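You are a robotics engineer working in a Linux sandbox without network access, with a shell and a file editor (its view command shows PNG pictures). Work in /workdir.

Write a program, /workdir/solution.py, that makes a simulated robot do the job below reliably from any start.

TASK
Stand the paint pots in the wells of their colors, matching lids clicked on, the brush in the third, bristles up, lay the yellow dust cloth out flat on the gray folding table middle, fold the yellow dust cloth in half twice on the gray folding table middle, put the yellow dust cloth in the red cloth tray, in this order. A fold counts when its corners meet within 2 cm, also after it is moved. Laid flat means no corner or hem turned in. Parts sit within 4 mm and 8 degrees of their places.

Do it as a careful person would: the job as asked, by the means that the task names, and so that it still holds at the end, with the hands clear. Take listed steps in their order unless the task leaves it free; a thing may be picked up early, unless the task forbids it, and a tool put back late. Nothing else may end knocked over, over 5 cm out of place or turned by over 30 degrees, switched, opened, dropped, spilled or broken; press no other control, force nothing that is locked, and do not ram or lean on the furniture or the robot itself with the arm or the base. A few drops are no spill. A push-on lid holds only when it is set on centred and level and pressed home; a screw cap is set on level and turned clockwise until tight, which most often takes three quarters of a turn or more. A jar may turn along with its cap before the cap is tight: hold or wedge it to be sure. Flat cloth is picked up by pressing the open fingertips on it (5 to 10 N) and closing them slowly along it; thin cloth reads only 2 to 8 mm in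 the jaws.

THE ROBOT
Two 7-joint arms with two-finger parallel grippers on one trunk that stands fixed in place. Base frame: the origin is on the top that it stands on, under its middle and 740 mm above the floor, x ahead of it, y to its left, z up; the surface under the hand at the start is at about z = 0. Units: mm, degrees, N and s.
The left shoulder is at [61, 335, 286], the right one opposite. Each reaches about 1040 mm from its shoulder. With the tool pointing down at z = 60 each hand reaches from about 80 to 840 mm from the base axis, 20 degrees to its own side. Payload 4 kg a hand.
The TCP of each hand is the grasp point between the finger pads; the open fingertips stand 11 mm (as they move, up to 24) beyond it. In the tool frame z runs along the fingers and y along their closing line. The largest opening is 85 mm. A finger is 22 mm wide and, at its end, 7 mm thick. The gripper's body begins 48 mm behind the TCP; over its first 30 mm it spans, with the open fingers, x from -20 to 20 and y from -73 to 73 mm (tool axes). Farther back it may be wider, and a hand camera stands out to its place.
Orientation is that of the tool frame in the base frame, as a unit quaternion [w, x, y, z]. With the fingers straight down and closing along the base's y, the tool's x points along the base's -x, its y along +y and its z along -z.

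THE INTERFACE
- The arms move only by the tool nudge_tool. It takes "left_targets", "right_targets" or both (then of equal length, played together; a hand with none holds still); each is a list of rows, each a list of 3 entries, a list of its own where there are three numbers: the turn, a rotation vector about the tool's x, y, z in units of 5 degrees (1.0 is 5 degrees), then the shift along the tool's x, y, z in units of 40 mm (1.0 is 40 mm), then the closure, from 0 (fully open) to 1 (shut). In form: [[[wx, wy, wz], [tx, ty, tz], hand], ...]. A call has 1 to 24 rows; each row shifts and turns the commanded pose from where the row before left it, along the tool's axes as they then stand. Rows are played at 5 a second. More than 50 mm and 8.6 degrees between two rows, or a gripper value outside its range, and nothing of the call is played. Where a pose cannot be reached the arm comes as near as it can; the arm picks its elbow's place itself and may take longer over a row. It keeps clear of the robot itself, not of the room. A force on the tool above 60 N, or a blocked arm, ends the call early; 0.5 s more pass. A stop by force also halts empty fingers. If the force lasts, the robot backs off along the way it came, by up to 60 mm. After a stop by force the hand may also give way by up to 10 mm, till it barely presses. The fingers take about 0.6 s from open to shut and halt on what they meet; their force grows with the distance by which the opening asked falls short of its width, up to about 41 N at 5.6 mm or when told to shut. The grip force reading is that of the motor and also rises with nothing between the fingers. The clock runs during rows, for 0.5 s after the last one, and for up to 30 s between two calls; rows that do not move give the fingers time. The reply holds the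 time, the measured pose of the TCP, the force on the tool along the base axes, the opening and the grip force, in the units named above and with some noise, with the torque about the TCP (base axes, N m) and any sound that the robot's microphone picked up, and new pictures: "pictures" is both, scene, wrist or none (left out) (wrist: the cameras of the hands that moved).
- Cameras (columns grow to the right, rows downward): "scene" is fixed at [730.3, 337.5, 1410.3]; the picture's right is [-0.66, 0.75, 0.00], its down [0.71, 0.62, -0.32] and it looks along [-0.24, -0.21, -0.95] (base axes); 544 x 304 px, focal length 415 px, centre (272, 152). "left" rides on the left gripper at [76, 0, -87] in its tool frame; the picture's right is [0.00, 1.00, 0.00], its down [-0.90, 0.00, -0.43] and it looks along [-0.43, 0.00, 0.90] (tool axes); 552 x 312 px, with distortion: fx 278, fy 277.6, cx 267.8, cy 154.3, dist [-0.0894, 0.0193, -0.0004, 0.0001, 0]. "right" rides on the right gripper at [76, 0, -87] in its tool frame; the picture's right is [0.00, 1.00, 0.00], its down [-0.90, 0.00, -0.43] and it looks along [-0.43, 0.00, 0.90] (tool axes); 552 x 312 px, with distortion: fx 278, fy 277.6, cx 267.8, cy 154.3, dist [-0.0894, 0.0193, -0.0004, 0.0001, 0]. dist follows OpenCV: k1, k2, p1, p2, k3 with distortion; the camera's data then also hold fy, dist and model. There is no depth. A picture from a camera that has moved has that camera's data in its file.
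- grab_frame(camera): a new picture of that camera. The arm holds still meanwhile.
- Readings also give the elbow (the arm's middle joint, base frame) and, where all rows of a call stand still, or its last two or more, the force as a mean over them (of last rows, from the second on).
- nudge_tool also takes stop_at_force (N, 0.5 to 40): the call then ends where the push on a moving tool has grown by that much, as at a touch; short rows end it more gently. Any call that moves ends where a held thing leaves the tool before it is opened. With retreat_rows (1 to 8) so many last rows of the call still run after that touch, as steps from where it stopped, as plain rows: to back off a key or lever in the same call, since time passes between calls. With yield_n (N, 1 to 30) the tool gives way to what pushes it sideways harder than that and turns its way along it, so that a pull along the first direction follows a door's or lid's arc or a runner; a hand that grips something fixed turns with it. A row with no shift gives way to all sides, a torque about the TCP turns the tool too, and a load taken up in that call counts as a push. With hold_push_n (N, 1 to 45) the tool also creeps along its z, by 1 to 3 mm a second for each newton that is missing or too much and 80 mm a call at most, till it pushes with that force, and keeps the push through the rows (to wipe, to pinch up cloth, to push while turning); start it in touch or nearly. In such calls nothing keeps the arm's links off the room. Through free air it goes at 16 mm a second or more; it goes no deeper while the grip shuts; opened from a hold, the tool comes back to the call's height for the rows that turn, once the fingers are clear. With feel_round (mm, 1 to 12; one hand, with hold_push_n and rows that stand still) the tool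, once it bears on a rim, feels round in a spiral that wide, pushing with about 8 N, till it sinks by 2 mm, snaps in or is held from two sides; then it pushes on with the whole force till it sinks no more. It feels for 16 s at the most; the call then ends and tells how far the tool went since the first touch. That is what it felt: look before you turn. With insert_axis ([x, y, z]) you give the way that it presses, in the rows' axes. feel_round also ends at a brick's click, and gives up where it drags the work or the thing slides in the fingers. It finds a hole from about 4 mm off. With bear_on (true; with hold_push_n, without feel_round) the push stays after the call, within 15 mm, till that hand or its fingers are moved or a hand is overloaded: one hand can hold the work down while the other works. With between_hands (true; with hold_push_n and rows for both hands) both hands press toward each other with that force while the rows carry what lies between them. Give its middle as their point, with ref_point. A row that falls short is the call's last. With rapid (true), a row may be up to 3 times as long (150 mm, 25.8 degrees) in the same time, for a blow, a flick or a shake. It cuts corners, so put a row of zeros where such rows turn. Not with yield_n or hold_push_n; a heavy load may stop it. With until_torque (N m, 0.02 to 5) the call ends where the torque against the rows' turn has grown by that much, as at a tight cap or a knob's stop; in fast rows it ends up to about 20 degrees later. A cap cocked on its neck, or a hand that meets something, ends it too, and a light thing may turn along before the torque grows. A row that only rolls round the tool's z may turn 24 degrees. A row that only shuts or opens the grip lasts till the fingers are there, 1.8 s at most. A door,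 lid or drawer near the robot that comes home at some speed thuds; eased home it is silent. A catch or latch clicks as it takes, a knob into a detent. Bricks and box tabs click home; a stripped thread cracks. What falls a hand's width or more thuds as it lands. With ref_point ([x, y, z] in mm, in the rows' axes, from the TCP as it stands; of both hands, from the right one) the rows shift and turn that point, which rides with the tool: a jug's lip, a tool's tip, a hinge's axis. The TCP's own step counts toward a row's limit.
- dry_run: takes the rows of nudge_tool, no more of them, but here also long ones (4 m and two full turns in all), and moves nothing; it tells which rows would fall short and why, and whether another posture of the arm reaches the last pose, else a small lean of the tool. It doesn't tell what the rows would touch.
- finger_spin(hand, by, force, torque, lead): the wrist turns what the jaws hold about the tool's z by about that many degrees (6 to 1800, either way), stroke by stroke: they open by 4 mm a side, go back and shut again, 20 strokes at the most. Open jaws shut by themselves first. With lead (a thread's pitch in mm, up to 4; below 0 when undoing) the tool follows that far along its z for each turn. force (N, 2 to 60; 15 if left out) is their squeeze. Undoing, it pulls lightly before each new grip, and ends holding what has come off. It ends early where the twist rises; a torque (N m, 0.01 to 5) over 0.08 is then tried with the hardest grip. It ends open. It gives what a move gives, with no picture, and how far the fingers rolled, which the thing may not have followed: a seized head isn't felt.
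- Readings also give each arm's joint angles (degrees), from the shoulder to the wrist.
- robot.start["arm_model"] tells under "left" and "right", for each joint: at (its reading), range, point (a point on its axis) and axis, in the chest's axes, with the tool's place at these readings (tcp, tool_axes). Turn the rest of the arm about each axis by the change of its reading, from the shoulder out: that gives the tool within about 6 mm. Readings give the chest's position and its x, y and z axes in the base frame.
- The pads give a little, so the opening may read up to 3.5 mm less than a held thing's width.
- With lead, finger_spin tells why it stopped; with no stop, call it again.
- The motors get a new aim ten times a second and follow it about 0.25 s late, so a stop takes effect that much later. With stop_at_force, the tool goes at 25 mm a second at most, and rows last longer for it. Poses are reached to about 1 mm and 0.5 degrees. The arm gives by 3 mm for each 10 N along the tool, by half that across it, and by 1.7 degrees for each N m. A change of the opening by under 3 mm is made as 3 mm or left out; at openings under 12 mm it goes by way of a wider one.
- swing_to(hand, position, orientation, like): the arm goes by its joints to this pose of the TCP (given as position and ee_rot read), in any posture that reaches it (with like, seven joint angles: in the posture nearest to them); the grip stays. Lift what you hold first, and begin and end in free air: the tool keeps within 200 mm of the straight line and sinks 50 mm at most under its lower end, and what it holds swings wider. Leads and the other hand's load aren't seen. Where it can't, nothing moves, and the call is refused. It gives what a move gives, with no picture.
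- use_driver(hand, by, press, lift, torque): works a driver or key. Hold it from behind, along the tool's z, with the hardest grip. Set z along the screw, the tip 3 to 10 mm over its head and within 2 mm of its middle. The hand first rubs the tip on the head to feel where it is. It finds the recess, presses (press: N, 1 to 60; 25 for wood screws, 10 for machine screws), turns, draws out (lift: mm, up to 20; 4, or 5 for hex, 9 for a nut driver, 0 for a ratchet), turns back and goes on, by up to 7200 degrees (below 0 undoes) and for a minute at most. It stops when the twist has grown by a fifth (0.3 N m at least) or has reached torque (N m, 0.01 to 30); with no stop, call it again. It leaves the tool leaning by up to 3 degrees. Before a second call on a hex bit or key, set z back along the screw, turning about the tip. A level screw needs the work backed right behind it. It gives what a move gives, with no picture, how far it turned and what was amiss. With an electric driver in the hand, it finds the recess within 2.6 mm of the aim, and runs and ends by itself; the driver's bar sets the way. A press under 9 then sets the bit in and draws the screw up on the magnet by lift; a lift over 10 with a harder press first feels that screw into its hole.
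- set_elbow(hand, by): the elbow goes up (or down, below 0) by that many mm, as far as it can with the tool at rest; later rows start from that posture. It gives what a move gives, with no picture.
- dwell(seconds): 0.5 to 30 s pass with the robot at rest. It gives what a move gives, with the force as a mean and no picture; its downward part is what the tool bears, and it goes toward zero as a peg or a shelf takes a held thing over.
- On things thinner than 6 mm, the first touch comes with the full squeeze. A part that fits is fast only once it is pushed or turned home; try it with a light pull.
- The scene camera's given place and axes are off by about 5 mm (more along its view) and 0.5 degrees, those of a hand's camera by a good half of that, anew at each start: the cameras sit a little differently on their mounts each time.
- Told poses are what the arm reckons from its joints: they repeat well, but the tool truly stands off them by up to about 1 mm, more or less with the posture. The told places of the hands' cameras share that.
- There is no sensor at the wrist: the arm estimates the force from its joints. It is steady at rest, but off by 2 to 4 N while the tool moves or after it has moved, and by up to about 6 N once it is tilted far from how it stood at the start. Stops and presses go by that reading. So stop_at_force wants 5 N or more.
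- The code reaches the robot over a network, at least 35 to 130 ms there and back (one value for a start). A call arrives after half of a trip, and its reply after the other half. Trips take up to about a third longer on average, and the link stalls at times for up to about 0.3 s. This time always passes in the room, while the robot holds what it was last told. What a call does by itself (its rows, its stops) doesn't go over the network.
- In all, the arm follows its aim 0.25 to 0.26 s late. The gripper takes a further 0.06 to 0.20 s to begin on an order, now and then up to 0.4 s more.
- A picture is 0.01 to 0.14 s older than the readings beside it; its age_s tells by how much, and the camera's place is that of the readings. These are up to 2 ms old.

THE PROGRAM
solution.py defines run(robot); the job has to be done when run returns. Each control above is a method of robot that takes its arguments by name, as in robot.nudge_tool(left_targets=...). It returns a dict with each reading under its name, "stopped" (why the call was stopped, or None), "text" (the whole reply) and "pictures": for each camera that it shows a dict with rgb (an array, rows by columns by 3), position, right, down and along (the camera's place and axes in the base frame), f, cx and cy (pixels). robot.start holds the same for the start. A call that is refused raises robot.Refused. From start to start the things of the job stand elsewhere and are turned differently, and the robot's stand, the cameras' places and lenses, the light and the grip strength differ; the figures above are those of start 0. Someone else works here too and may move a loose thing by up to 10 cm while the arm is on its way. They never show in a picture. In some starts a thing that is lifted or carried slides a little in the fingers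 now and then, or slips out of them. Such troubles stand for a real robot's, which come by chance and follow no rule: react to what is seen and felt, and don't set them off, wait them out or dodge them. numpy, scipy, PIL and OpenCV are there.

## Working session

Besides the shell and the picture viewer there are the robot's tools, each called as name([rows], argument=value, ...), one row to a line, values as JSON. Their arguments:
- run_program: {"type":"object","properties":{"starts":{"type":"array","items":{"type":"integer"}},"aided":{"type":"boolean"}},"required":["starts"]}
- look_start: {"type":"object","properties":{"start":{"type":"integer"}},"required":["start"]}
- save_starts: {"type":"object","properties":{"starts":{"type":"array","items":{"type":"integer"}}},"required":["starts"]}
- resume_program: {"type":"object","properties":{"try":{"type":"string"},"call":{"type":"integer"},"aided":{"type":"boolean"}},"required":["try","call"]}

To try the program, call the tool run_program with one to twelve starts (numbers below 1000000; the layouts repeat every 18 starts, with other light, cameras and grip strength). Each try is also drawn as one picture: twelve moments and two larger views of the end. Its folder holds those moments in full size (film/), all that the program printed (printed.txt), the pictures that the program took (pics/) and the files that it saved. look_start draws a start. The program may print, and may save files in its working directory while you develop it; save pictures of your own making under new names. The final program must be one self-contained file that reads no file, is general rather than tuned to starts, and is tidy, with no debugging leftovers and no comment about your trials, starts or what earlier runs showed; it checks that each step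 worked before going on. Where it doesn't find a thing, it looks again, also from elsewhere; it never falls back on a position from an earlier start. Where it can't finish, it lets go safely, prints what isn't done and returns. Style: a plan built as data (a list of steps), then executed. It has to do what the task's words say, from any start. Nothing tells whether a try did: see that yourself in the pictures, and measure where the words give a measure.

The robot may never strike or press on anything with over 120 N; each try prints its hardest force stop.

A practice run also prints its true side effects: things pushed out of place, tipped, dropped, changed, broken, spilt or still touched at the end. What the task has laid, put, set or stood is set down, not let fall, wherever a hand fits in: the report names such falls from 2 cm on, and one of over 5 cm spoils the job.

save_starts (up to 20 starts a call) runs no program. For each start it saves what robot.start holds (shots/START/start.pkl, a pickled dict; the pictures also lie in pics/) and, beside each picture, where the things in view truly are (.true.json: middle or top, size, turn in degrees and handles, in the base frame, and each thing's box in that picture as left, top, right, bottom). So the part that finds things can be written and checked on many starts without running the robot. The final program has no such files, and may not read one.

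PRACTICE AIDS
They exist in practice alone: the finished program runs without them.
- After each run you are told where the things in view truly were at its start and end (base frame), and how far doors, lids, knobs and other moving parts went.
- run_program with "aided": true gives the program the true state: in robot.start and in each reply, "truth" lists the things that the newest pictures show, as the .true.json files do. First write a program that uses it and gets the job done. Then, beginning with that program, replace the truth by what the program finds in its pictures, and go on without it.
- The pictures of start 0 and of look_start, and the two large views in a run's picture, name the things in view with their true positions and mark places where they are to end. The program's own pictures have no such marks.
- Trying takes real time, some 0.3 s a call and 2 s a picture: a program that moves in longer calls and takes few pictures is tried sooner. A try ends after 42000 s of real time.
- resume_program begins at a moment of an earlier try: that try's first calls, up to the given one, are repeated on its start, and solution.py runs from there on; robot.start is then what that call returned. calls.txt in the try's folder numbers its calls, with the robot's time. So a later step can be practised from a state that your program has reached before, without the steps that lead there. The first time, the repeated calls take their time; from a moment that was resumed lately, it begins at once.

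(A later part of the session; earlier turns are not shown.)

```bash
cd /workdir && ls && wc -l src/*.py && cat src/h_work.py
```

```text
build.sh
close.py
data.pk
ev.sh
ev2.sh
ev3.sh
fake.py
halves.pk
heaps.pk
lays.pk
lib.py
log.txt
mont.py
mounts013.pkl
off.py
old
pics
raw.py
runs
shots
show.py
solution.py
src
start0
t_box.py
t_corn.py
t_corner.py
t_cz.py
t_data.py
t_exp.py
t_f1.py
t_f2.py
t_f2b.py
t_f3.py
t_f4.py
t_f5.py
t_f6.py
t_f7.py
t_f8.py
t_f9.py
t_fake.py
t_fall.py
t_fall2.py
t_fall3.py
t_first.py
t_fit.py
t_flat.py
t_gap.py
t_h.py
t_half.py
t_heap.py
t_heaps.py
t_hems.py
t_hh.py
t_hv.py
t_k.py
t_l2.py
t_lays.py
t_o.py
t_p2.py
t_p3.py
t_post.py
t_read.py
t_seek.py
t_seq.py
t_shots.py
t_sides.py
t_stroke.py
t_swivel.py
t_taut.py
t_tens.py
t_time.py
t_top.py
t_up.py
t_wing.py
t_x.py
t_zoom.py
v
   272 src/a_core.py
   375 src/b_plan.py
   184 src/c_sight.py
   320 src/d_things.py
    58 src/dev.py
    77 src/dev2.py
   429 src/e_parts.py
   169 src/f_sheet.py
   413 src/g_cloth.py
   329 src/h_work.py
    65 src/i_main.py
    94 src/x1.py
   126 src/x10.py
    83 src/x11.py
     9 src/x12.py
     4 src/x13.py
    38 src/x14.py
    77 src/x2.py
   127 src/x3.py
    85 src/x4.py
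   135 src/x5.py
   183 src/x6.py
    17 src/x7.py
     5 src/x8.py
   127 src/x9.py
  3801 total


# ---------------------------------------------------------------- the steps with the cloth
# A folded cloth's outline is kept in one order. Folded once: an open corner, the two ends of the crease, the other open
# corner. Folded twice: the second crease's open end, the cloth's centre, the first crease's ends, the corners that meet.

HALF, QUARTER = np.array([276.0, 167.0]), np.array([168.0, 139.0])


def ordered(quad, like):
    """The corners of a four-sided figure in the order of those of a like one."""
    orders = [np.roll(quad[::step], shift, 0) for step in (1, -1) for shift in range(4)]
    return min(orders, key=lambda order: ((order - order.mean(0) - like + like.mean(0)) ** 2).sum())


class ClothWork:
    """Spreading, folding and stowing the cloth; each step ends with a look at what it has done."""
    SECOND_INSETS, SECOND_FORCE, SECOND_BIAS = (16, 14), 14, 5.5
    SECOND_LEAN = (-12, -24, -34, -38, -38, -38, -38)
    OVERHANG, FACE_LEAN, TRAY_LEAN = 34.0, 70.0, 25.0

    def __init__(self, scene):
        self.scene, self.body, self.handler = scene, scene.body, ClothHandler(scene)
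        self.near = None
        self.folds, self.corners, self.floor = 0, None, 0.0     # how often it is folded, and where it lies so
        self.laid, self.first_fold = None, None                 # the flight that last laid it out, and the next one
        self.shunned = []                                       # grips that have not served: place, radius, what is left of their promise
        self.awkward = []                                       # where it has lain flat but could not be folded
        self.rounds, self.misses, self.creased = 0, 0, False
        self.random = np.random.default_rng(0)

    @property
    def leeway(self):
        """A factor on the limits of the checks: where many rounds have failed, the camera may be measuring a little off."""
        return 1 + 0.04 * np.clip(self.rounds - 5, 0, 7)

    def see(self, height, corners=None, z=2.0):
        """The cloth from above, whole if it can be had; it is sought all over the table if need be."""
        body, scene, yaw = self.body, self.scene, 0.0
        if corners is not None:
            self.near, yaw = corners.mean(0), np.clip(wrap(box_round(corners)[1] + 90, 180), -60, 60)
        if rows_between(body.right.aim, body.rest_pose(body.right)) > 0.5:
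            body.travel({body.right: body.rest_pose(body.right)})
        spots, sheet = [spot[0] for spot in SURVEY + FURTHER], None
        for attempt in range(len(spots)):
            view = scene.look(self.near, height, yaw, ahead=0.17 * height)
            try:
                sheet = Sheet(view, self.near, z=z)
            except Trouble:
                self.near, height = np.array(spots[attempt], float), 500
                continue
            self.near = sheet.centre
            if sheet.whole or attempt >= 3:
                return sheet
            height, yaw = min(height + 50, 560), (yaw, 30, -30)[attempt]
        raise Trouble("the cloth was not found")

    # ------------------------------------------------------------ spreading

    @staticmethod
    def corner_grip(corner, side, opening=40, inset=12):
        """The pinch near a corner that closes along its first or its second side."""
        along, turn = corner.sides[side], (1, -1)[side]
        angle = np.clip((corner.sides[1] - corner.sides[0]) % 360, 30, 90)
        depth = 30 + 12 / math.tan(math.radians(angle))
        return Grip(corner.xy + heading(along) * depth + heading(along + 90 * turn) * inset, along, opening, 15,
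                    slant=45 * turn, curled=corner.curled)

    def edge_hold(self, grips, span, body):
        """The hold by two points of the cloth's edge. The wider they are apart, the less hangs below them."""
        length = min(np.prod(CLOTH) / (span + 29), CLOTH[0] + 10)
        return Lay(grips, span, length - 49, 30, max(span + 27, CLOTH[1] - 30), body, nearest=230,
                   lean=(Lay.LEAN / 2, Lay.LEAN, Lay.LEAN, Lay.LEAN, -2.5, -2.5), strict=6,
                   then=lambda flight: [self.first_hold(flight.shape, flight)],
                   after=lambda flight: 15 * sum(abs(ordered(quad, flight.shape) - flight.shape).max() < 50 for quad in self.awkward))

    def corner_holds(self, sheet, luck):
        """Ways to hang the cloth by a hem or by one corner, each with its promise, the most promising first."""
        holds, curled = [], sheet.curled_hems(self.laid.shape[:2] if self.laid else ())
        hems = curled + [(worth * (0.15 if curled else 1), *hem) for worth, *hem in sheet.hems()]
        for (worth, a, b, length), sides in itertools.product(hems, ((1, 0), (0, 0), (1, 1))):
            grips, askew = [self.corner_grip(a, sides[0]), self.corner_grip(b, sides[1])], sides != (1, 0)
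            holds.append((worth * 0.45 ** askew, self.edge_hold(grips, length - 29 - 18 * askew, bearing(b.xy - a.xy) + 90)))
        for corner, side in itertools.product(sheet.corners()[:6], (0, 1)):
            grip = self.corner_grip(corner, side)
            holds.append((0.005 + 0.03 * corner.trust,
                          Lay([grip], 0, math.hypot(*CLOTH) - 45, 30, 200, grip.heading + grip.slant, stray=3, nearest=280)))
        holds = [(worth * self.random.uniform(luck, 1) * math.prod(
            left for grip in hold.grips for xy, radius, left in self.shunned if apart(grip.xy, xy) < radius), hold) for worth, hold in holds]
        return sorted(holds, key=lambda pair: -pair[0])

    def spread(self, sheet, luck):
        """Lifts the cloth and lays it down anew; gives its corners as they are meant to lie, or None."""
        handler, least, flight = self.handler, math.inf, None
        for worth, hold in self.corner_holds(sheet, luck):
            doubt = -25 * math.log(worth + 1e-9)
            if doubt + 8 > least:
                break
            option = handler.plan(hold)
            if option and doubt + option.cost < least:
                least, flight = doubt + option.cost, option
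        if not flight:
            raise Trouble("no corner of the cloth can be reached")
        return self.lay(flight, 9)

    def lay(self, flight, force, thickest=math.inf):
        """Makes a flight that lays the cloth out. A hem that has been held twice running had better trail the next time."""
        grips, held = list(flight.grips.values()), self.handler.pinch(flight, force)
        missed = (held < 1.6) | (held > thickest)
        if missed.any():
            self.shunned += [(grip.xy, 15, 0.25) for grip, miss in zip(grips, missed) if miss]
            return self.handler.put_back(flight, grips[0].opening + 2)
        again = self.laid and all(min(apart(grip.xy, corner) for corner in self.laid.shape[:2]) < 70 for grip in grips)
        self.folds, self.floor, self.laid = 0, 0.0, flight
        self.handler.glide(flight)
        self.handler.set_down(flight)
        self.shunned = [(corner, 70, 0.5) for corner in flight.shape[:2] if again]
        return flight.shape

    def unfold(self, sheet, attempt):
        """Opens a fold that is not true. A small, light pinch takes the top layer alone."""
        corners, opening, force = ordered(sheet.quad(), self.corners), 36 + 2 * attempt, 7 + attempt
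        if self.folds == 1 and attempt < 2:
            corners = corners[::int(np.sign(-cv2.contourArea(np.float32(corners), True)))]
            a, b, inward = corners[0], corners[3], bearing(corners[1] + corners[2] - corners[0] - corners[3])
            grips = [self.corner_grip(Corner(a + heading(inward) * 3, (inward - 90, inward)), 1, opening, 16),
                     self.corner_grip(Corner(b + heading(inward) * 3, (inward, inward + 90)), 0, opening, 16)]
            flight = self.handler.plan(self.edge_hold(grips, CLOTH[1] - 37, inward))
            if flight and flight.cost < 35:
                return self.lay(flight, force, 3.6)
        if self.folds == 1:
            place, inward = corners[[0, 3]].mean(0), unit(corners[1] - corners[0])
        else:
            place, inward = corners[0] + unit(corners[3] - corners[0]) * (70 if self.floor else 45), unit(corners[1] - corners[0])
        grip = Grip(place + inward * ((31, 46, 38)[attempt % 3] + 8 * self.floor), bearing(inward), opening, height=2 + self.floor, slant=0.0)
        flight = self.handler.plan(Lay([grip], 0, 340, 40, 200, grip.heading, stray=3, nearest=280))
        return flight and self.lay(flight, force)

    def smooth_corners(self, sheet, limit):
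        """Presses down the corners that stand up or have just been uncurled; tells whether there were any.

        A tip that lies turned under is not pressed, for that would set its crease."""
        corners, flaws, flight = sheet.quad(), sheet.strays()[1], self.laid
        wiped = [keys[-1] for hand, keys in flight.keys.items() if flight.grips[hand].curled] if flight else []
        due = [(corner, flaw) for corner, flaw in zip(corners, flaws) if flaw >= limit or any(apart(corner, p) < 70 for p in wiped)]
        if any(10.5 < flaw < 16 for flaw in flaws):
            return False
        for corner, flaw in due:
            outward = unit(corner - corners.mean(0))
            self.handler.pat([corner - outward * np.clip(flaw, 13, 20)], outward, sweep=28)
        return bool(due)

    def lay_flat(self):
        scene, shape = self.scene, self.corners if self.folds else None
        scene.heap, self.shunned, self.rounds = [], [], self.rounds + 1
        self.near = scene.middle + (40, -30) if self.near is None else self.near
        scene.tray.find(scene.look(scene.tray.xy, 400, -20, ahead=60))
        for attempt in range(14):
            sheet = self.see(480, shape, 2 + self.floor)
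            limits = np.add((18, 12, 8, 6) if self.creased else (5.5, 10, 7.5, 5.8), np.clip(attempt - 5, 0, 3) * 0.7)
            placed = self.handler.outside(sheet.quad()) < 0.3
            if placed and sheet.fits(CLOTH, *limits[:3] + 1.5, 27) and self.smooth_corners(sheet, limits[3]):
                sheet = self.see(480, sheet.quad())
            if placed and sheet.fits(CLOTH, *limits):
                self.first_fold = self.handler.plan(self.first_hold(sheet.quad(), self.laid))
                if self.first_fold and self.first_fold.cost < FORBIDDEN / 2:
                    return
                self.awkward.append(sheet.quad())
            if self.folds and sheet.folded and attempt < 4:
                shape = self.unfold(sheet, attempt)
            else:
                shape = self.spread(sheet, 1.0 if attempt < 2 else 0.4)
        raise Trouble("the cloth does not come to lie flat")

    # ------------------------------------------------------------ folding

    @staticmethod
    def middle_hold(a, b, length, insets, opening, **how):
        """The hold by the two ends of a line across the middle of a cloth of this length."""
        line = unit(b - a)
        grips = [Grip(xy, bearing(line) + 90, opening, upright=7) for xy in (a + line * insets[0], b - line * insets[1])]
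        return Hold(grips, apart(a, b) - sum(insets) - 2, (length - opening) / 2, opening / 2 - 4, apart(a, b), **how)

    def first_hold(self, corners, laid):
        """The hold by the middles of the long sides. The hem that the cloth was laid out by had better come underneath."""
        def second_holds(flight):
            half = flight.shape[[3, 0, 1, 2]]
            return [self.second_hold(spun(half - half.mean(0), turn) + half.mean(0) - (abs(turn) * 1.5, 0)) for turn in (0, -5, 5)]

        corners = np.roll(corners, -int(apart(corners[1], corners[2]) > apart(corners[0], corners[1])), 0)
        inset = (14, 17, 12)[self.misses % 3]
        return self.middle_hold(corners[:2].mean(0), corners[2:].mean(0), CLOTH[0], (inset, inset), 46.0, lean=(-15, -34, -38),
                                bias=1.0, clockwise=0.12, rear=-5 * heading(laid.course) if laid else np.zeros(2), then=second_holds)

    def second_hold(self, half):
        """The hold by the middles of the open side and of the crease.

        The half that leads comes underneath and falls a little short. The bias makes up for that, and so does the way
        in which a top layer comes to lie: slightly to the left of the lower one."""
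        def turn_to_edge(flight):
            corners = self.landed_quarter(flight)
            return (wrap(120 - bearing(corners[3] - corners[1])) / 110) ** 2

        a, b = half[[0, 3]].mean(0), half[1:3].mean(0)
        return self.middle_hold(a, b, CLOTH[1], self.SECOND_INSETS, FULL_OPEN, lean=self.SECOND_LEAN,
                                bias=self.SECOND_BIAS, rear=-5 * across(unit(b - a)), after=turn_to_edge)

    @staticmethod
    def landed_quarter(flight):
        open_end = flight.part(-1)[0][0]
        first = apart(open_end, flight.shape[0]) < apart(open_end, flight.shape[1])
        return flight.shape[[0, 1, 2, 3] if first else [1, 0, 3, 2]]

    def wings(self, flight):
        """What each hand's camera sees of the pinched cloth: for the leading and the trailing side, how far it reaches."""
        return np.array([wings(self.scene.shoot(hand), hand, flight.ahead) for hand in flight.keys])

    def fold_once(self):
        flight = self.first_fold
        held, reaches = self.handler.pinch(flight, 9), self.wings(flight)[:, :, 1]
        if held.min() < 1.9 or np.any(abs(reaches[:, 0] - reaches[:, 1]) > 16):
            self.misses += 1
            self.handler.put_back(flight, 80)
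            raise Trouble("the middles of the cloth's sides could not be taken")
        self.handler.glide(flight)
        self.handler.let_go(flight)
        self.check_half(flight.shape[[3, 0, 1, 2]], 4.0)

    def check_half(self, corners, slack=0.0):
        """Looks at the cloth that is folded once: a layer that stands out makes it too long, or spoils its outline."""
        sheet = self.see(360, corners)
        self.folds, self.corners = 1, ordered(sheet.quad(), corners)
        first, _, second, open_side = side_lengths(self.corners)
        slack += 4 * (self.leeway - 1)
        if abs(open_side - HALF[0]) > 3.6 + slack or abs(first - second) > 4.5 + slack \
                or not sheet.fits(HALF, 12, 12, 3.4 + slack / 2, 6 + slack):
            raise Trouble("the first fold is not true")

    def press_crease(self):
        a, b = self.corners[1:3]
        line, outward = unit(b - a), unit(a + b - self.corners[0] - self.corners[3])
        self.handler.pat(np.linspace(a + line * 13, b - line * 13, round(apart(a, b) / 28)) - outward * 7, outward)
        self.creased = True
        self.check_half(self.corners)

    def fold_again(self):
        """Both layers are held if the pinch at the open side is thick and neither layer stays behind on the table."""
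        flight = self.handler.plan(self.second_hold(self.corners))
        if not flight:
            raise Trouble("no way to fold the cloth again")
        held, reaches = self.handler.pinch(flight, self.SECOND_FORCE), self.wings(flight)
        mostly, most = reaches[:, :, 0], reaches[:, :, 1]
        uneven = np.any(abs(np.diff(mostly) + 2 * self.SECOND_BIAS) > 11) or np.any(most - mostly > 10)
        if uneven or np.any(held < (3.8, 3)) or held.max() > 9.5:
            self.handler.put_back(flight, FULL_OPEN)
            raise Trouble("both layers of the cloth could not be taken")
        self.handler.glide(flight)
        self.handler.let_go(flight)
        if not self.lies_folded(self.landed_quarter(flight), 10, 8, 6, 9.5):
            raise Trouble("the second fold is not true")

    def lies_folded(self, corners, *limits):
        """Looks at the cloth that is folded twice."""
        sheet = self.see(260, corners, 3 + self.floor)
        self.folds, self.corners = 2, ordered(sheet.quad(), corners)
        return sheet.fits(QUARTER, *np.multiply(limits, self.leeway))

    # ------------------------------------------------------------ into the tray

    def slide_to_edge(self):
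        """Slides the folded cloth till the corners that meet stand out over the table's left edge."""
        edge, shape = self.scene.middle[1] + HALF_TABLE[1], self.corners - self.corners[3]
        shape = spun(shape, 120 - bearing(-shape[1]))
        for short in (14, 0, 0, 0):
            goal = shape + (400, edge + self.OVERHANG - short)
            self.handler.drag(self.corners, goal)
            quad = ordered(self.see(260, goal, 3).quad(), goal)
            self.corners = spun(shape - shape[1], bearing(quad[0] - quad[1] + quad[3] - quad[2])
                                - bearing(shape[0] - shape[1] + shape[3] - shape[2])) + quad[1]
            if abs(self.corners[3, 1] - edge - self.OVERHANG) < 4:
                return
        raise Trouble("the cloth did not come to the table's edge")

    def tray_flight(self):
        """The hand's keys from the grip on the corners that meet, over the table and down into the tray."""
        tray, corners, hand = self.scene.tray, self.corners, self.body.left
        outward = unit(corners[3] - corners[1])
        facing, edge = bearing(outward), self.scene.middle[1] + HALF_TABLE[1]
        grip = corners[3] - outward * (corners[3, 1] - edge - 11 * abs(outward[0]) - 4) / outward[1]
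        drop, slant = apart(grip, corners[1]), wrap(facing - bearing(corners[3] - corners[2]))
        ways, costs = [], []
        for turn, side, hanging, landing in itertools.product(range(4), (-90, 90), (20, 32, 44), (self.TRAY_LEAN, 16)):
            yaw = tray.yaw + 90 * turn
            course = facing + wrap(yaw + slant - facing)
            ahead, slack = heading(course), (np.roll(tray.INSIDE, turn) - QUARTER) / 2
            end = tray.xy + ahead * (drop - math.hypot(*QUARTER) / 2) \
                - spun((slack - np.minimum(20, slack)) * np.sign(heading(slant)), yaw)
            rise = ((0, 4, self.FACE_LEAN), (5, 50, self.FACE_LEAN - 15), (50, 160, 40), (110, drop + 125, 20))
            glide = ((drop + 26, drop + 125, hanging), (drop + 26, drop + 50, hanging), (drop - 6, drop + 2, hanging),
                     (drop / 2 - 16, drop / 2 + 4, (hanging + landing) / 2), (18, 38, landing), (0, 12, landing))
            ways.append([tip_pose(grip - outward * back, z, facing + side, -outward * lean) for back, z, lean in rise]
                        + [tip_pose(end - ahead * back, z, course + side, -ahead * lean) for back, z, lean in glide])
            costs.append(abs(hanging - 30) / 20 + (self.TRAY_LEAN - landing) / 2 + turn % 2)
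        costs = self.body.rate({hand: np.array(ways)}) + costs
        if costs.min() >= FORBIDDEN:
            raise Trouble("no way into the tray")
        return np.array(ways[np.argmin(costs)]), outward

    def stow(self):
        body, hand, tray = self.body, self.body.left, self.scene.tray
        tray.find(self.scene.look(tray.xy, 400, -20, ahead=60))
        self.slide_to_edge()
        keys, outward = self.tray_flight()
        beside = moved(keys[0], outward * 55, opening=70)
        body.travel({hand: moved(beside, dz=135)})
        body.play_out(Path(hand).to(beside).to(moved(keys[0], opening=70), speed=70).wait(1))
        body.play_out(Path(hand).grip(14, 4).grip(0).wait(2))
        if hand.opening < 3.3:
            body.play_out(Path(hand).grip(70, 3).to(beside, speed=70).up(135))
            raise Trouble("the fingers did not take all four layers")
        body.play_out(Path(hand).through([keys[1:3]], 110).through([keys[3:5]], 190).through([keys[5:6]], 120).wait(5))
        body.play_out(Path(hand).through([keys[6:8]], 130).through([keys[8:]], 80).wait(1))
        axes, loose = axes_of(hand.aim), moved(hand.aim, opening=32)
        loose[:3] += axes[:, 1] * np.sign(axes[2, 1]) * 14
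        body.play_out(Path(hand).to(loose, rows=3).wait(2))
        body.play_out(Path(hand).to(loose - np.r_[axes[:, 2] * 45, np.zeros(4)], speed=70).up(90))
        self.floor, turn = tray.FLOOR, bearing(tip_of(keys[-1])[:2] - tip_of(keys[5])[:2]) - bearing(outward)
        if not self.lies_folded(spun(self.corners - self.corners.mean(0), turn) + tray.xy, 12, 12, 8, 16):
            raise Trouble("the cloth does not lie folded in the tray")
```

```bash
cd /workdir && cat src/f_sheet.py src/i_main.py
```

```text
# ---------------------------------------------------------------- seeing the cloth

CLOTH = np.array([333.0, 272.0])


def fit_line(points):
    """A point on the line through these points, its direction, and how far they stray from it."""
    dx, dy, x, y = cv2.fitLine(np.float32(points), cv2.DIST_HUBER, 0.7, 0.01, 0.01)[:, 0].astype(float)
    along = np.array([dx, dy]) * np.sign(np.array([dx, dy]) @ (points[-1] - points[0]))
    return np.array([x, y]), along, float(np.std((points - (x, y)) @ across(along)))


def crossing(first, second):
    normal = across(second[1])
    return first[0] + first[1] * ((second[0] - first[0]) @ normal) / (first[1] @ normal + 1e-9)


def side_lengths(corners):
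    return np.linalg.norm(np.roll(corners, -1, 0) - corners, axis=1)


def is_yellow(colours):
    red, blue = colours[..., 1], colours[..., 2]
    return (blue < -0.52) & (red < 0.6) & (red < -0.45 * blue)


def wings(view, hand, line):
    """How far a cloth that is pinched across its middle reaches along a line and against it: mostly, and at the most."""
    tip, out, aside, reaches = tip_of(hand.pose)[:2], np.arange(40.0, 190), np.arange(-44.0, 45, 2), []
    for way in (line, -line):
        places = tip + out[:, None] * way + aside[:, None, None] * across(line)
        colours, seen = view.at(np.dstack([places, np.full(places.shape[:2], 3.0)]))
        cloth = opened(is_yellow(colours) & seen, 1)
        ends = [out[row].max() for row in cloth if row.sum() > 50]
        reaches.append(np.percentile(ends, (50, 92)) if len(ends) > 4 else (math.nan, math.nan))
    return np.array(reaches)


@dataclasses.dataclass(eq=False)
class Corner:
    """A point of the outline that may be one of the cloth's corners."""
    xy: np.ndarray
    sides: tuple                # the headings in which the outline leaves it, anticlockwise and clockwise
    index: int = 0
    trust: float = 1.0
    curled: bool = False        # whether its very tip is turned under


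class Sheet:
    """The cloth as one picture shows it from above: its outline runs anticlockwise, a point to each mm."""

    def __init__(self, view, near, reach=330, z=2.0):
        self.grid, colours, seen = view.plan(z, near, reach, 1.0)
        self.shade = colours[..., 0]
        red, blue = colours[..., 1], colours[..., 2]
        yellow = is_yellow(colours) & seen
        sheen = (blue < -0.27) & (red < -0.5 * blue) & (red > 0) & (self.shade > 0) & seen
        sheen &= closed(yellow, 12) | closed(yellow | opened(sheen & ~yellow, 4), 5)
        found = blobs(opened(closed(yellow | sheen, 2), 2), 2500)
        if not found:
            raise Trouble("the cloth is not in sight")
        self.mask = ndimage.binary_fill_holes(found[0])
        border = max(cv2.findContours(self.mask.astype(np.uint8), cv2.RETR_EXTERNAL, cv2.CHAIN_APPROX_NONE)[0], key=len)[:, 0]
        self.whole = ndimage.minimum_filter(seen, 9, mode="constant")[border[:, 1], border[:, 0]].mean() > 0.985
        points = ndimage.gaussian_filter1d(self.grid[border[:, 1], border[:, 0]], 1.5, axis=0, mode="wrap")
        points = points[::int(np.sign(cv2.contourArea(np.float32(points), True)))]
        run = np.r_[0, np.cumsum(np.linalg.norm(np.diff(points, axis=0), axis=1))]
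        self.outline = np.array([np.interp(np.arange(run[-1]), run, column) for column in points.T]).T
        self.area, self.centre = float(self.mask.sum()), self.grid[self.mask].mean(0)

    def stretch(self, first, last):
        return self.outline.take(np.arange(first, last), 0, mode="wrap")

    def quad(self):
        """The four-sided figure that fits the outline; its first side is a long one."""
        box = rectangle(*box_round(self.outline))[::-1]
        box = np.roll(box, int(apart(box[0], box[1]) < apart(box[1], box[2])), 0)
        lines = []
        for a, b in zip(box, np.roll(box, -1, 0)):
            along, depth = ((self.outline - a) @ np.c_[unit(b - a), across(unit(b - a))]).T
            mine = (depth < 45) & (along > 14) & (along < apart(a, b) - 14)
            lines.append(fit_line(self.outline[mine][np.argsort(along[mine])]) if mine.sum() > 20 else (a, unit(b - a)))
        return np.array([crossing(lines[i - 1], lines[i]) for i in range(4)])

    def strays(self):
        """How far the outline strays from its four-sided figure, in mm: along the sides, and at each corner."""
        quad = self.quad()
        sides = np.array([block(a, b, 0, 0) for a, b in zip(quad, np.roll(quad, 1, 0))])
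        reach, off = np.linalg.norm(self.outline[:, None] - quad, axis=2), plan_gap(self.outline, sides).min(1)
        return off[reach.min(1) > 30].max(), np.maximum(reach.min(0) - 2, (off[:, None] * (reach <= 30)).max(0))

    def flaws(self, size):
        """How far the outline is from a rectangle of this size, in mm: in length, in width, along its sides, at its corners."""
        along, corners = self.strays()
        return np.r_[abs(side_lengths(self.quad()).reshape(2, 2) - size).max(0), along, corners.max()]

    def fits(self, size, *limits):
        return bool(np.all(self.flaws(size) < limits))

    @property
    def folded(self):
        """Whether it is small and square like a cloth that is folded."""
        return self.area < 0.6 * np.prod(CLOTH) and self.area > 0.88 * np.prod(box_round(self.outline)[2:])

    def roughness(self, region):
        """The steepest changes of shade within a region, in per cent for each mm."""
        slopes = np.hypot(*np.gradient(cv2.GaussianBlur(self.shade, (0, 0), 1.8)))
        return 100 * float(np.percentile(slopes[region], 97)) if region.any() else math.inf

    def inside(self, margin):
        return cv2.distanceTransform(self.mask.astype(np.uint8), cv2.DIST_L2, 3) > margin

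    def corners(self):
        """The outline's points that look most like a corner lying flat: sharp, square, straight-sided and smooth."""
        before, after = (np.roll(self.outline, step, 0) - self.outline for step in (14, -14))
        angles = np.degrees(np.arctan2(after[:, 0] * before[:, 1] - after[:, 1] * before[:, 0], (after * before).sum(1))) % 360
        inside, corners = self.inside(4), []
        for i in np.flatnonzero((angles == ndimage.minimum_filter1d(angles, 41, mode="wrap")) & (angles < 135)):
            first, second = fit_line(self.stretch(i - 30, i - 4)), fit_line(self.stretch(i + 5, i + 31))
            angle = 180 - wrap(bearing(second[1]) - bearing(first[1]))
            blunt = min(apart(crossing(first, second), self.outline[i]), 8.0)
            inward = bearing(second[1] - first[1])
            rough = self.roughness(inside & (np.linalg.norm(self.grid - self.outline[i], axis=2) < 42))
            doubt = ((angle - 90) / 22) ** 2 + (max(0.0, blunt - 2) / 2.5) ** 2 + ((first[2] + second[2]) / 1.2) ** 2 \
                + min(3.0, (rough / 2.5) ** 2)
            corners.append(Corner(self.outline[i] - heading(inward) * min(blunt, 2.5),
                                  (bearing(second[1]), bearing(-first[1])), i, math.exp(-doubt / 2)))
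        return sorted(corners, key=lambda corner: -corner.trust)

    def hem_end(self, index, last):
        """A plain point of the outline, to stand in for the first or the last corner of a hem."""
        along = bearing(fit_line(self.stretch(index - 15, index + 16))[1]) + 90 * last
        return Corner(self.outline[index % len(self.outline)], (along, along + 90), index, 0.04)

    def hems(self):
        """Stretches of the outline that may each be one hem: how likely that is, its two ends, and its true length."""
        corners, round_it, hems = self.corners()[:6], len(self.outline), []
        pairs = list(itertools.permutations(corners, 2))
        for corner in corners[:3]:
            pairs += [(corner, self.hem_end(corner.index + 220, True)), (self.hem_end(corner.index - 220, False), corner)]
        sides = (self.quad() - np.roll(self.quad(), 1, 0)) * (self.area > 0.65 * np.prod(CLOTH))
        before, after = (np.roll(self.outline, step, 0) for step in (40, -40))
        chords = (after - before) / np.linalg.norm(after - before, axis=1, keepdims=True)
        dents = ((self.outline - before) * chords[:, ::-1] * [-1, 1]).sum(1)
        for a, b in pairs:
            gap, length = apart(a.xy, b.xy), (b.index - a.index) % round_it
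            if gap < 110 or length > 420:
                continue
            side = CLOTH[int(length < 305 and abs(sides @ unit(b.xy - a.xy)).max() < 292)]
            dent = max(0.0, dents.take(np.arange(a.index + 25, a.index + length - 25), mode="wrap").max() - 3)
            between = max([0.0] + [corner.trust for corner in corners if 20 < (corner.index - a.index) % round_it < length - 20])
            worth = math.sqrt(max(a.trust, 0.005) * max(b.trust, 0.005)) * min(1.0, length / 200) ** 2 \
                + 0.3 * math.exp(-((gap - side) / 16) ** 2) * (length < gap * 1.04 and a in corners and b in corners)
            worth *= (1.0 if side == CLOTH[1] else 0.6 * math.exp(-(max(0, length - 345) / 30) ** 2)) \
                / (1 + (dent / 9) ** 2) / (1 + (between / 0.25) ** 2)
            hems.append((worth, a, b, side if min(a.trust, b.trust) > 0.1 and length > 160 else min(side, length)))
        return [hem for hem in hems if hem[3] > 210]

    def curled_hems(self, held):
        """Where the cloth lies open but for the tip of a corner, other than the ones last held: the hems that end there."""
        quad = self.quad()
        quad, flaws = (values[::int(np.sign(cv2.contourArea(np.float32(quad), True)))] for values in (quad, self.strays()[1]))
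        corners = [Corner(xy, (bearing(quad[(i + 1) % 4] - xy), bearing(quad[i - 1] - xy)),
                          curled=flaw > 8.5 and all(apart(xy, other) > 70 for other in held))
                   for i, (xy, flaw) in enumerate(zip(quad, flaws))]
        return [((0.4, 1.0)[short] * (a.curled + b.curled), a, b, CLOTH[short]) for a, b in zip(corners, corners[1:] + corners[:1])
                for short in [int(apart(a.xy, b.xy) < 295)] if (a.curled or b.curled) and self.fits(CLOTH, 22, 16, 12, 28)]


# ---------------------------------------------------------------- the job

PATIENCE = 3300.0               # s after which a step that has failed is not tried again


@dataclasses.dataclass
class Step:
    """A step of the job. Where it fails, the job goes back to the step that is named; with none, it ends there."""
    words: str
    action: object
    back_to: str = None


def make_plan(scene):
    parts, cloth = PartHandler(scene), ClothWork(scene)
    flat = "lay the cloth out flat"
    return [Step("find the things", scene.survey, "find the things"),
            *[Step(words, functools.partial(parts.fit_in, name)) for words, name in (
                ("stand the cream pot in its well", "cream pot"), ("stand the green pot in its well", "green pot"),
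                ("click the cream lid on", "cream lid"), ("click the green lid on", "green lid"),
                ("stand the brush in the third well", "brush"))],
            Step(flat, cloth.lay_flat, flat),
            Step("fold the cloth in half", cloth.fold_once, flat),
            Step("press the crease", cloth.press_crease, flat),
            Step("fold the cloth in half again", cloth.fold_again, flat),
            Step("put the cloth in the tray", cloth.stow, flat)]


def clear_away(body):
    """Lowers whatever the hands still hold, lets go and takes them up out of the way."""
    holding = [hand for hand in body.hands if hand.aim[6] < 5 and hand.opening > 0.8]
    with contextlib.suppress(Trouble, body.robot.Refused):
        if holding:
            height = min(tip_of(hand.aim)[2] for hand in holding)
            body.play(Path(*holding).up(min(-1, 20 - height), speed=25), stop_at_force=8)
    for hand in body.hands:
        with contextlib.suppress(Trouble, body.robot.Refused):
            if hand.aim[6] < 40 or tip_of(hand.aim)[2] < SAFE_HEIGHT:
                body.play(Path(hand).grip(max(44, hand.aim[6]), 3).up(max(1, SAFE_HEIGHT - tip_of(hand.aim)[2])))


def execute(plan, body, repeats=40):
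    """Goes through the plan; gives the steps that are not done."""
    index = 0
    while index < len(plan):
        step = plan[index]
        try:
            step.action()
            index += 1
        except (Trouble, body.robot.Refused) as trouble:
            print(f"{step.words}: {trouble}")
            clear_away(body)
            if not step.back_to or not repeats or body.reply["clock"] > PATIENCE:
                break
            index, repeats = [other.words for other in plan].index(step.back_to), repeats - 1
    return plan[index:]


def run(robot):
    body = Body(robot)
    undone = execute(make_plan(Scene(body)), body)
    clear_away(body)
    print("not done: " + "; ".join(step.words for step in undone) if undone else "all done")
```

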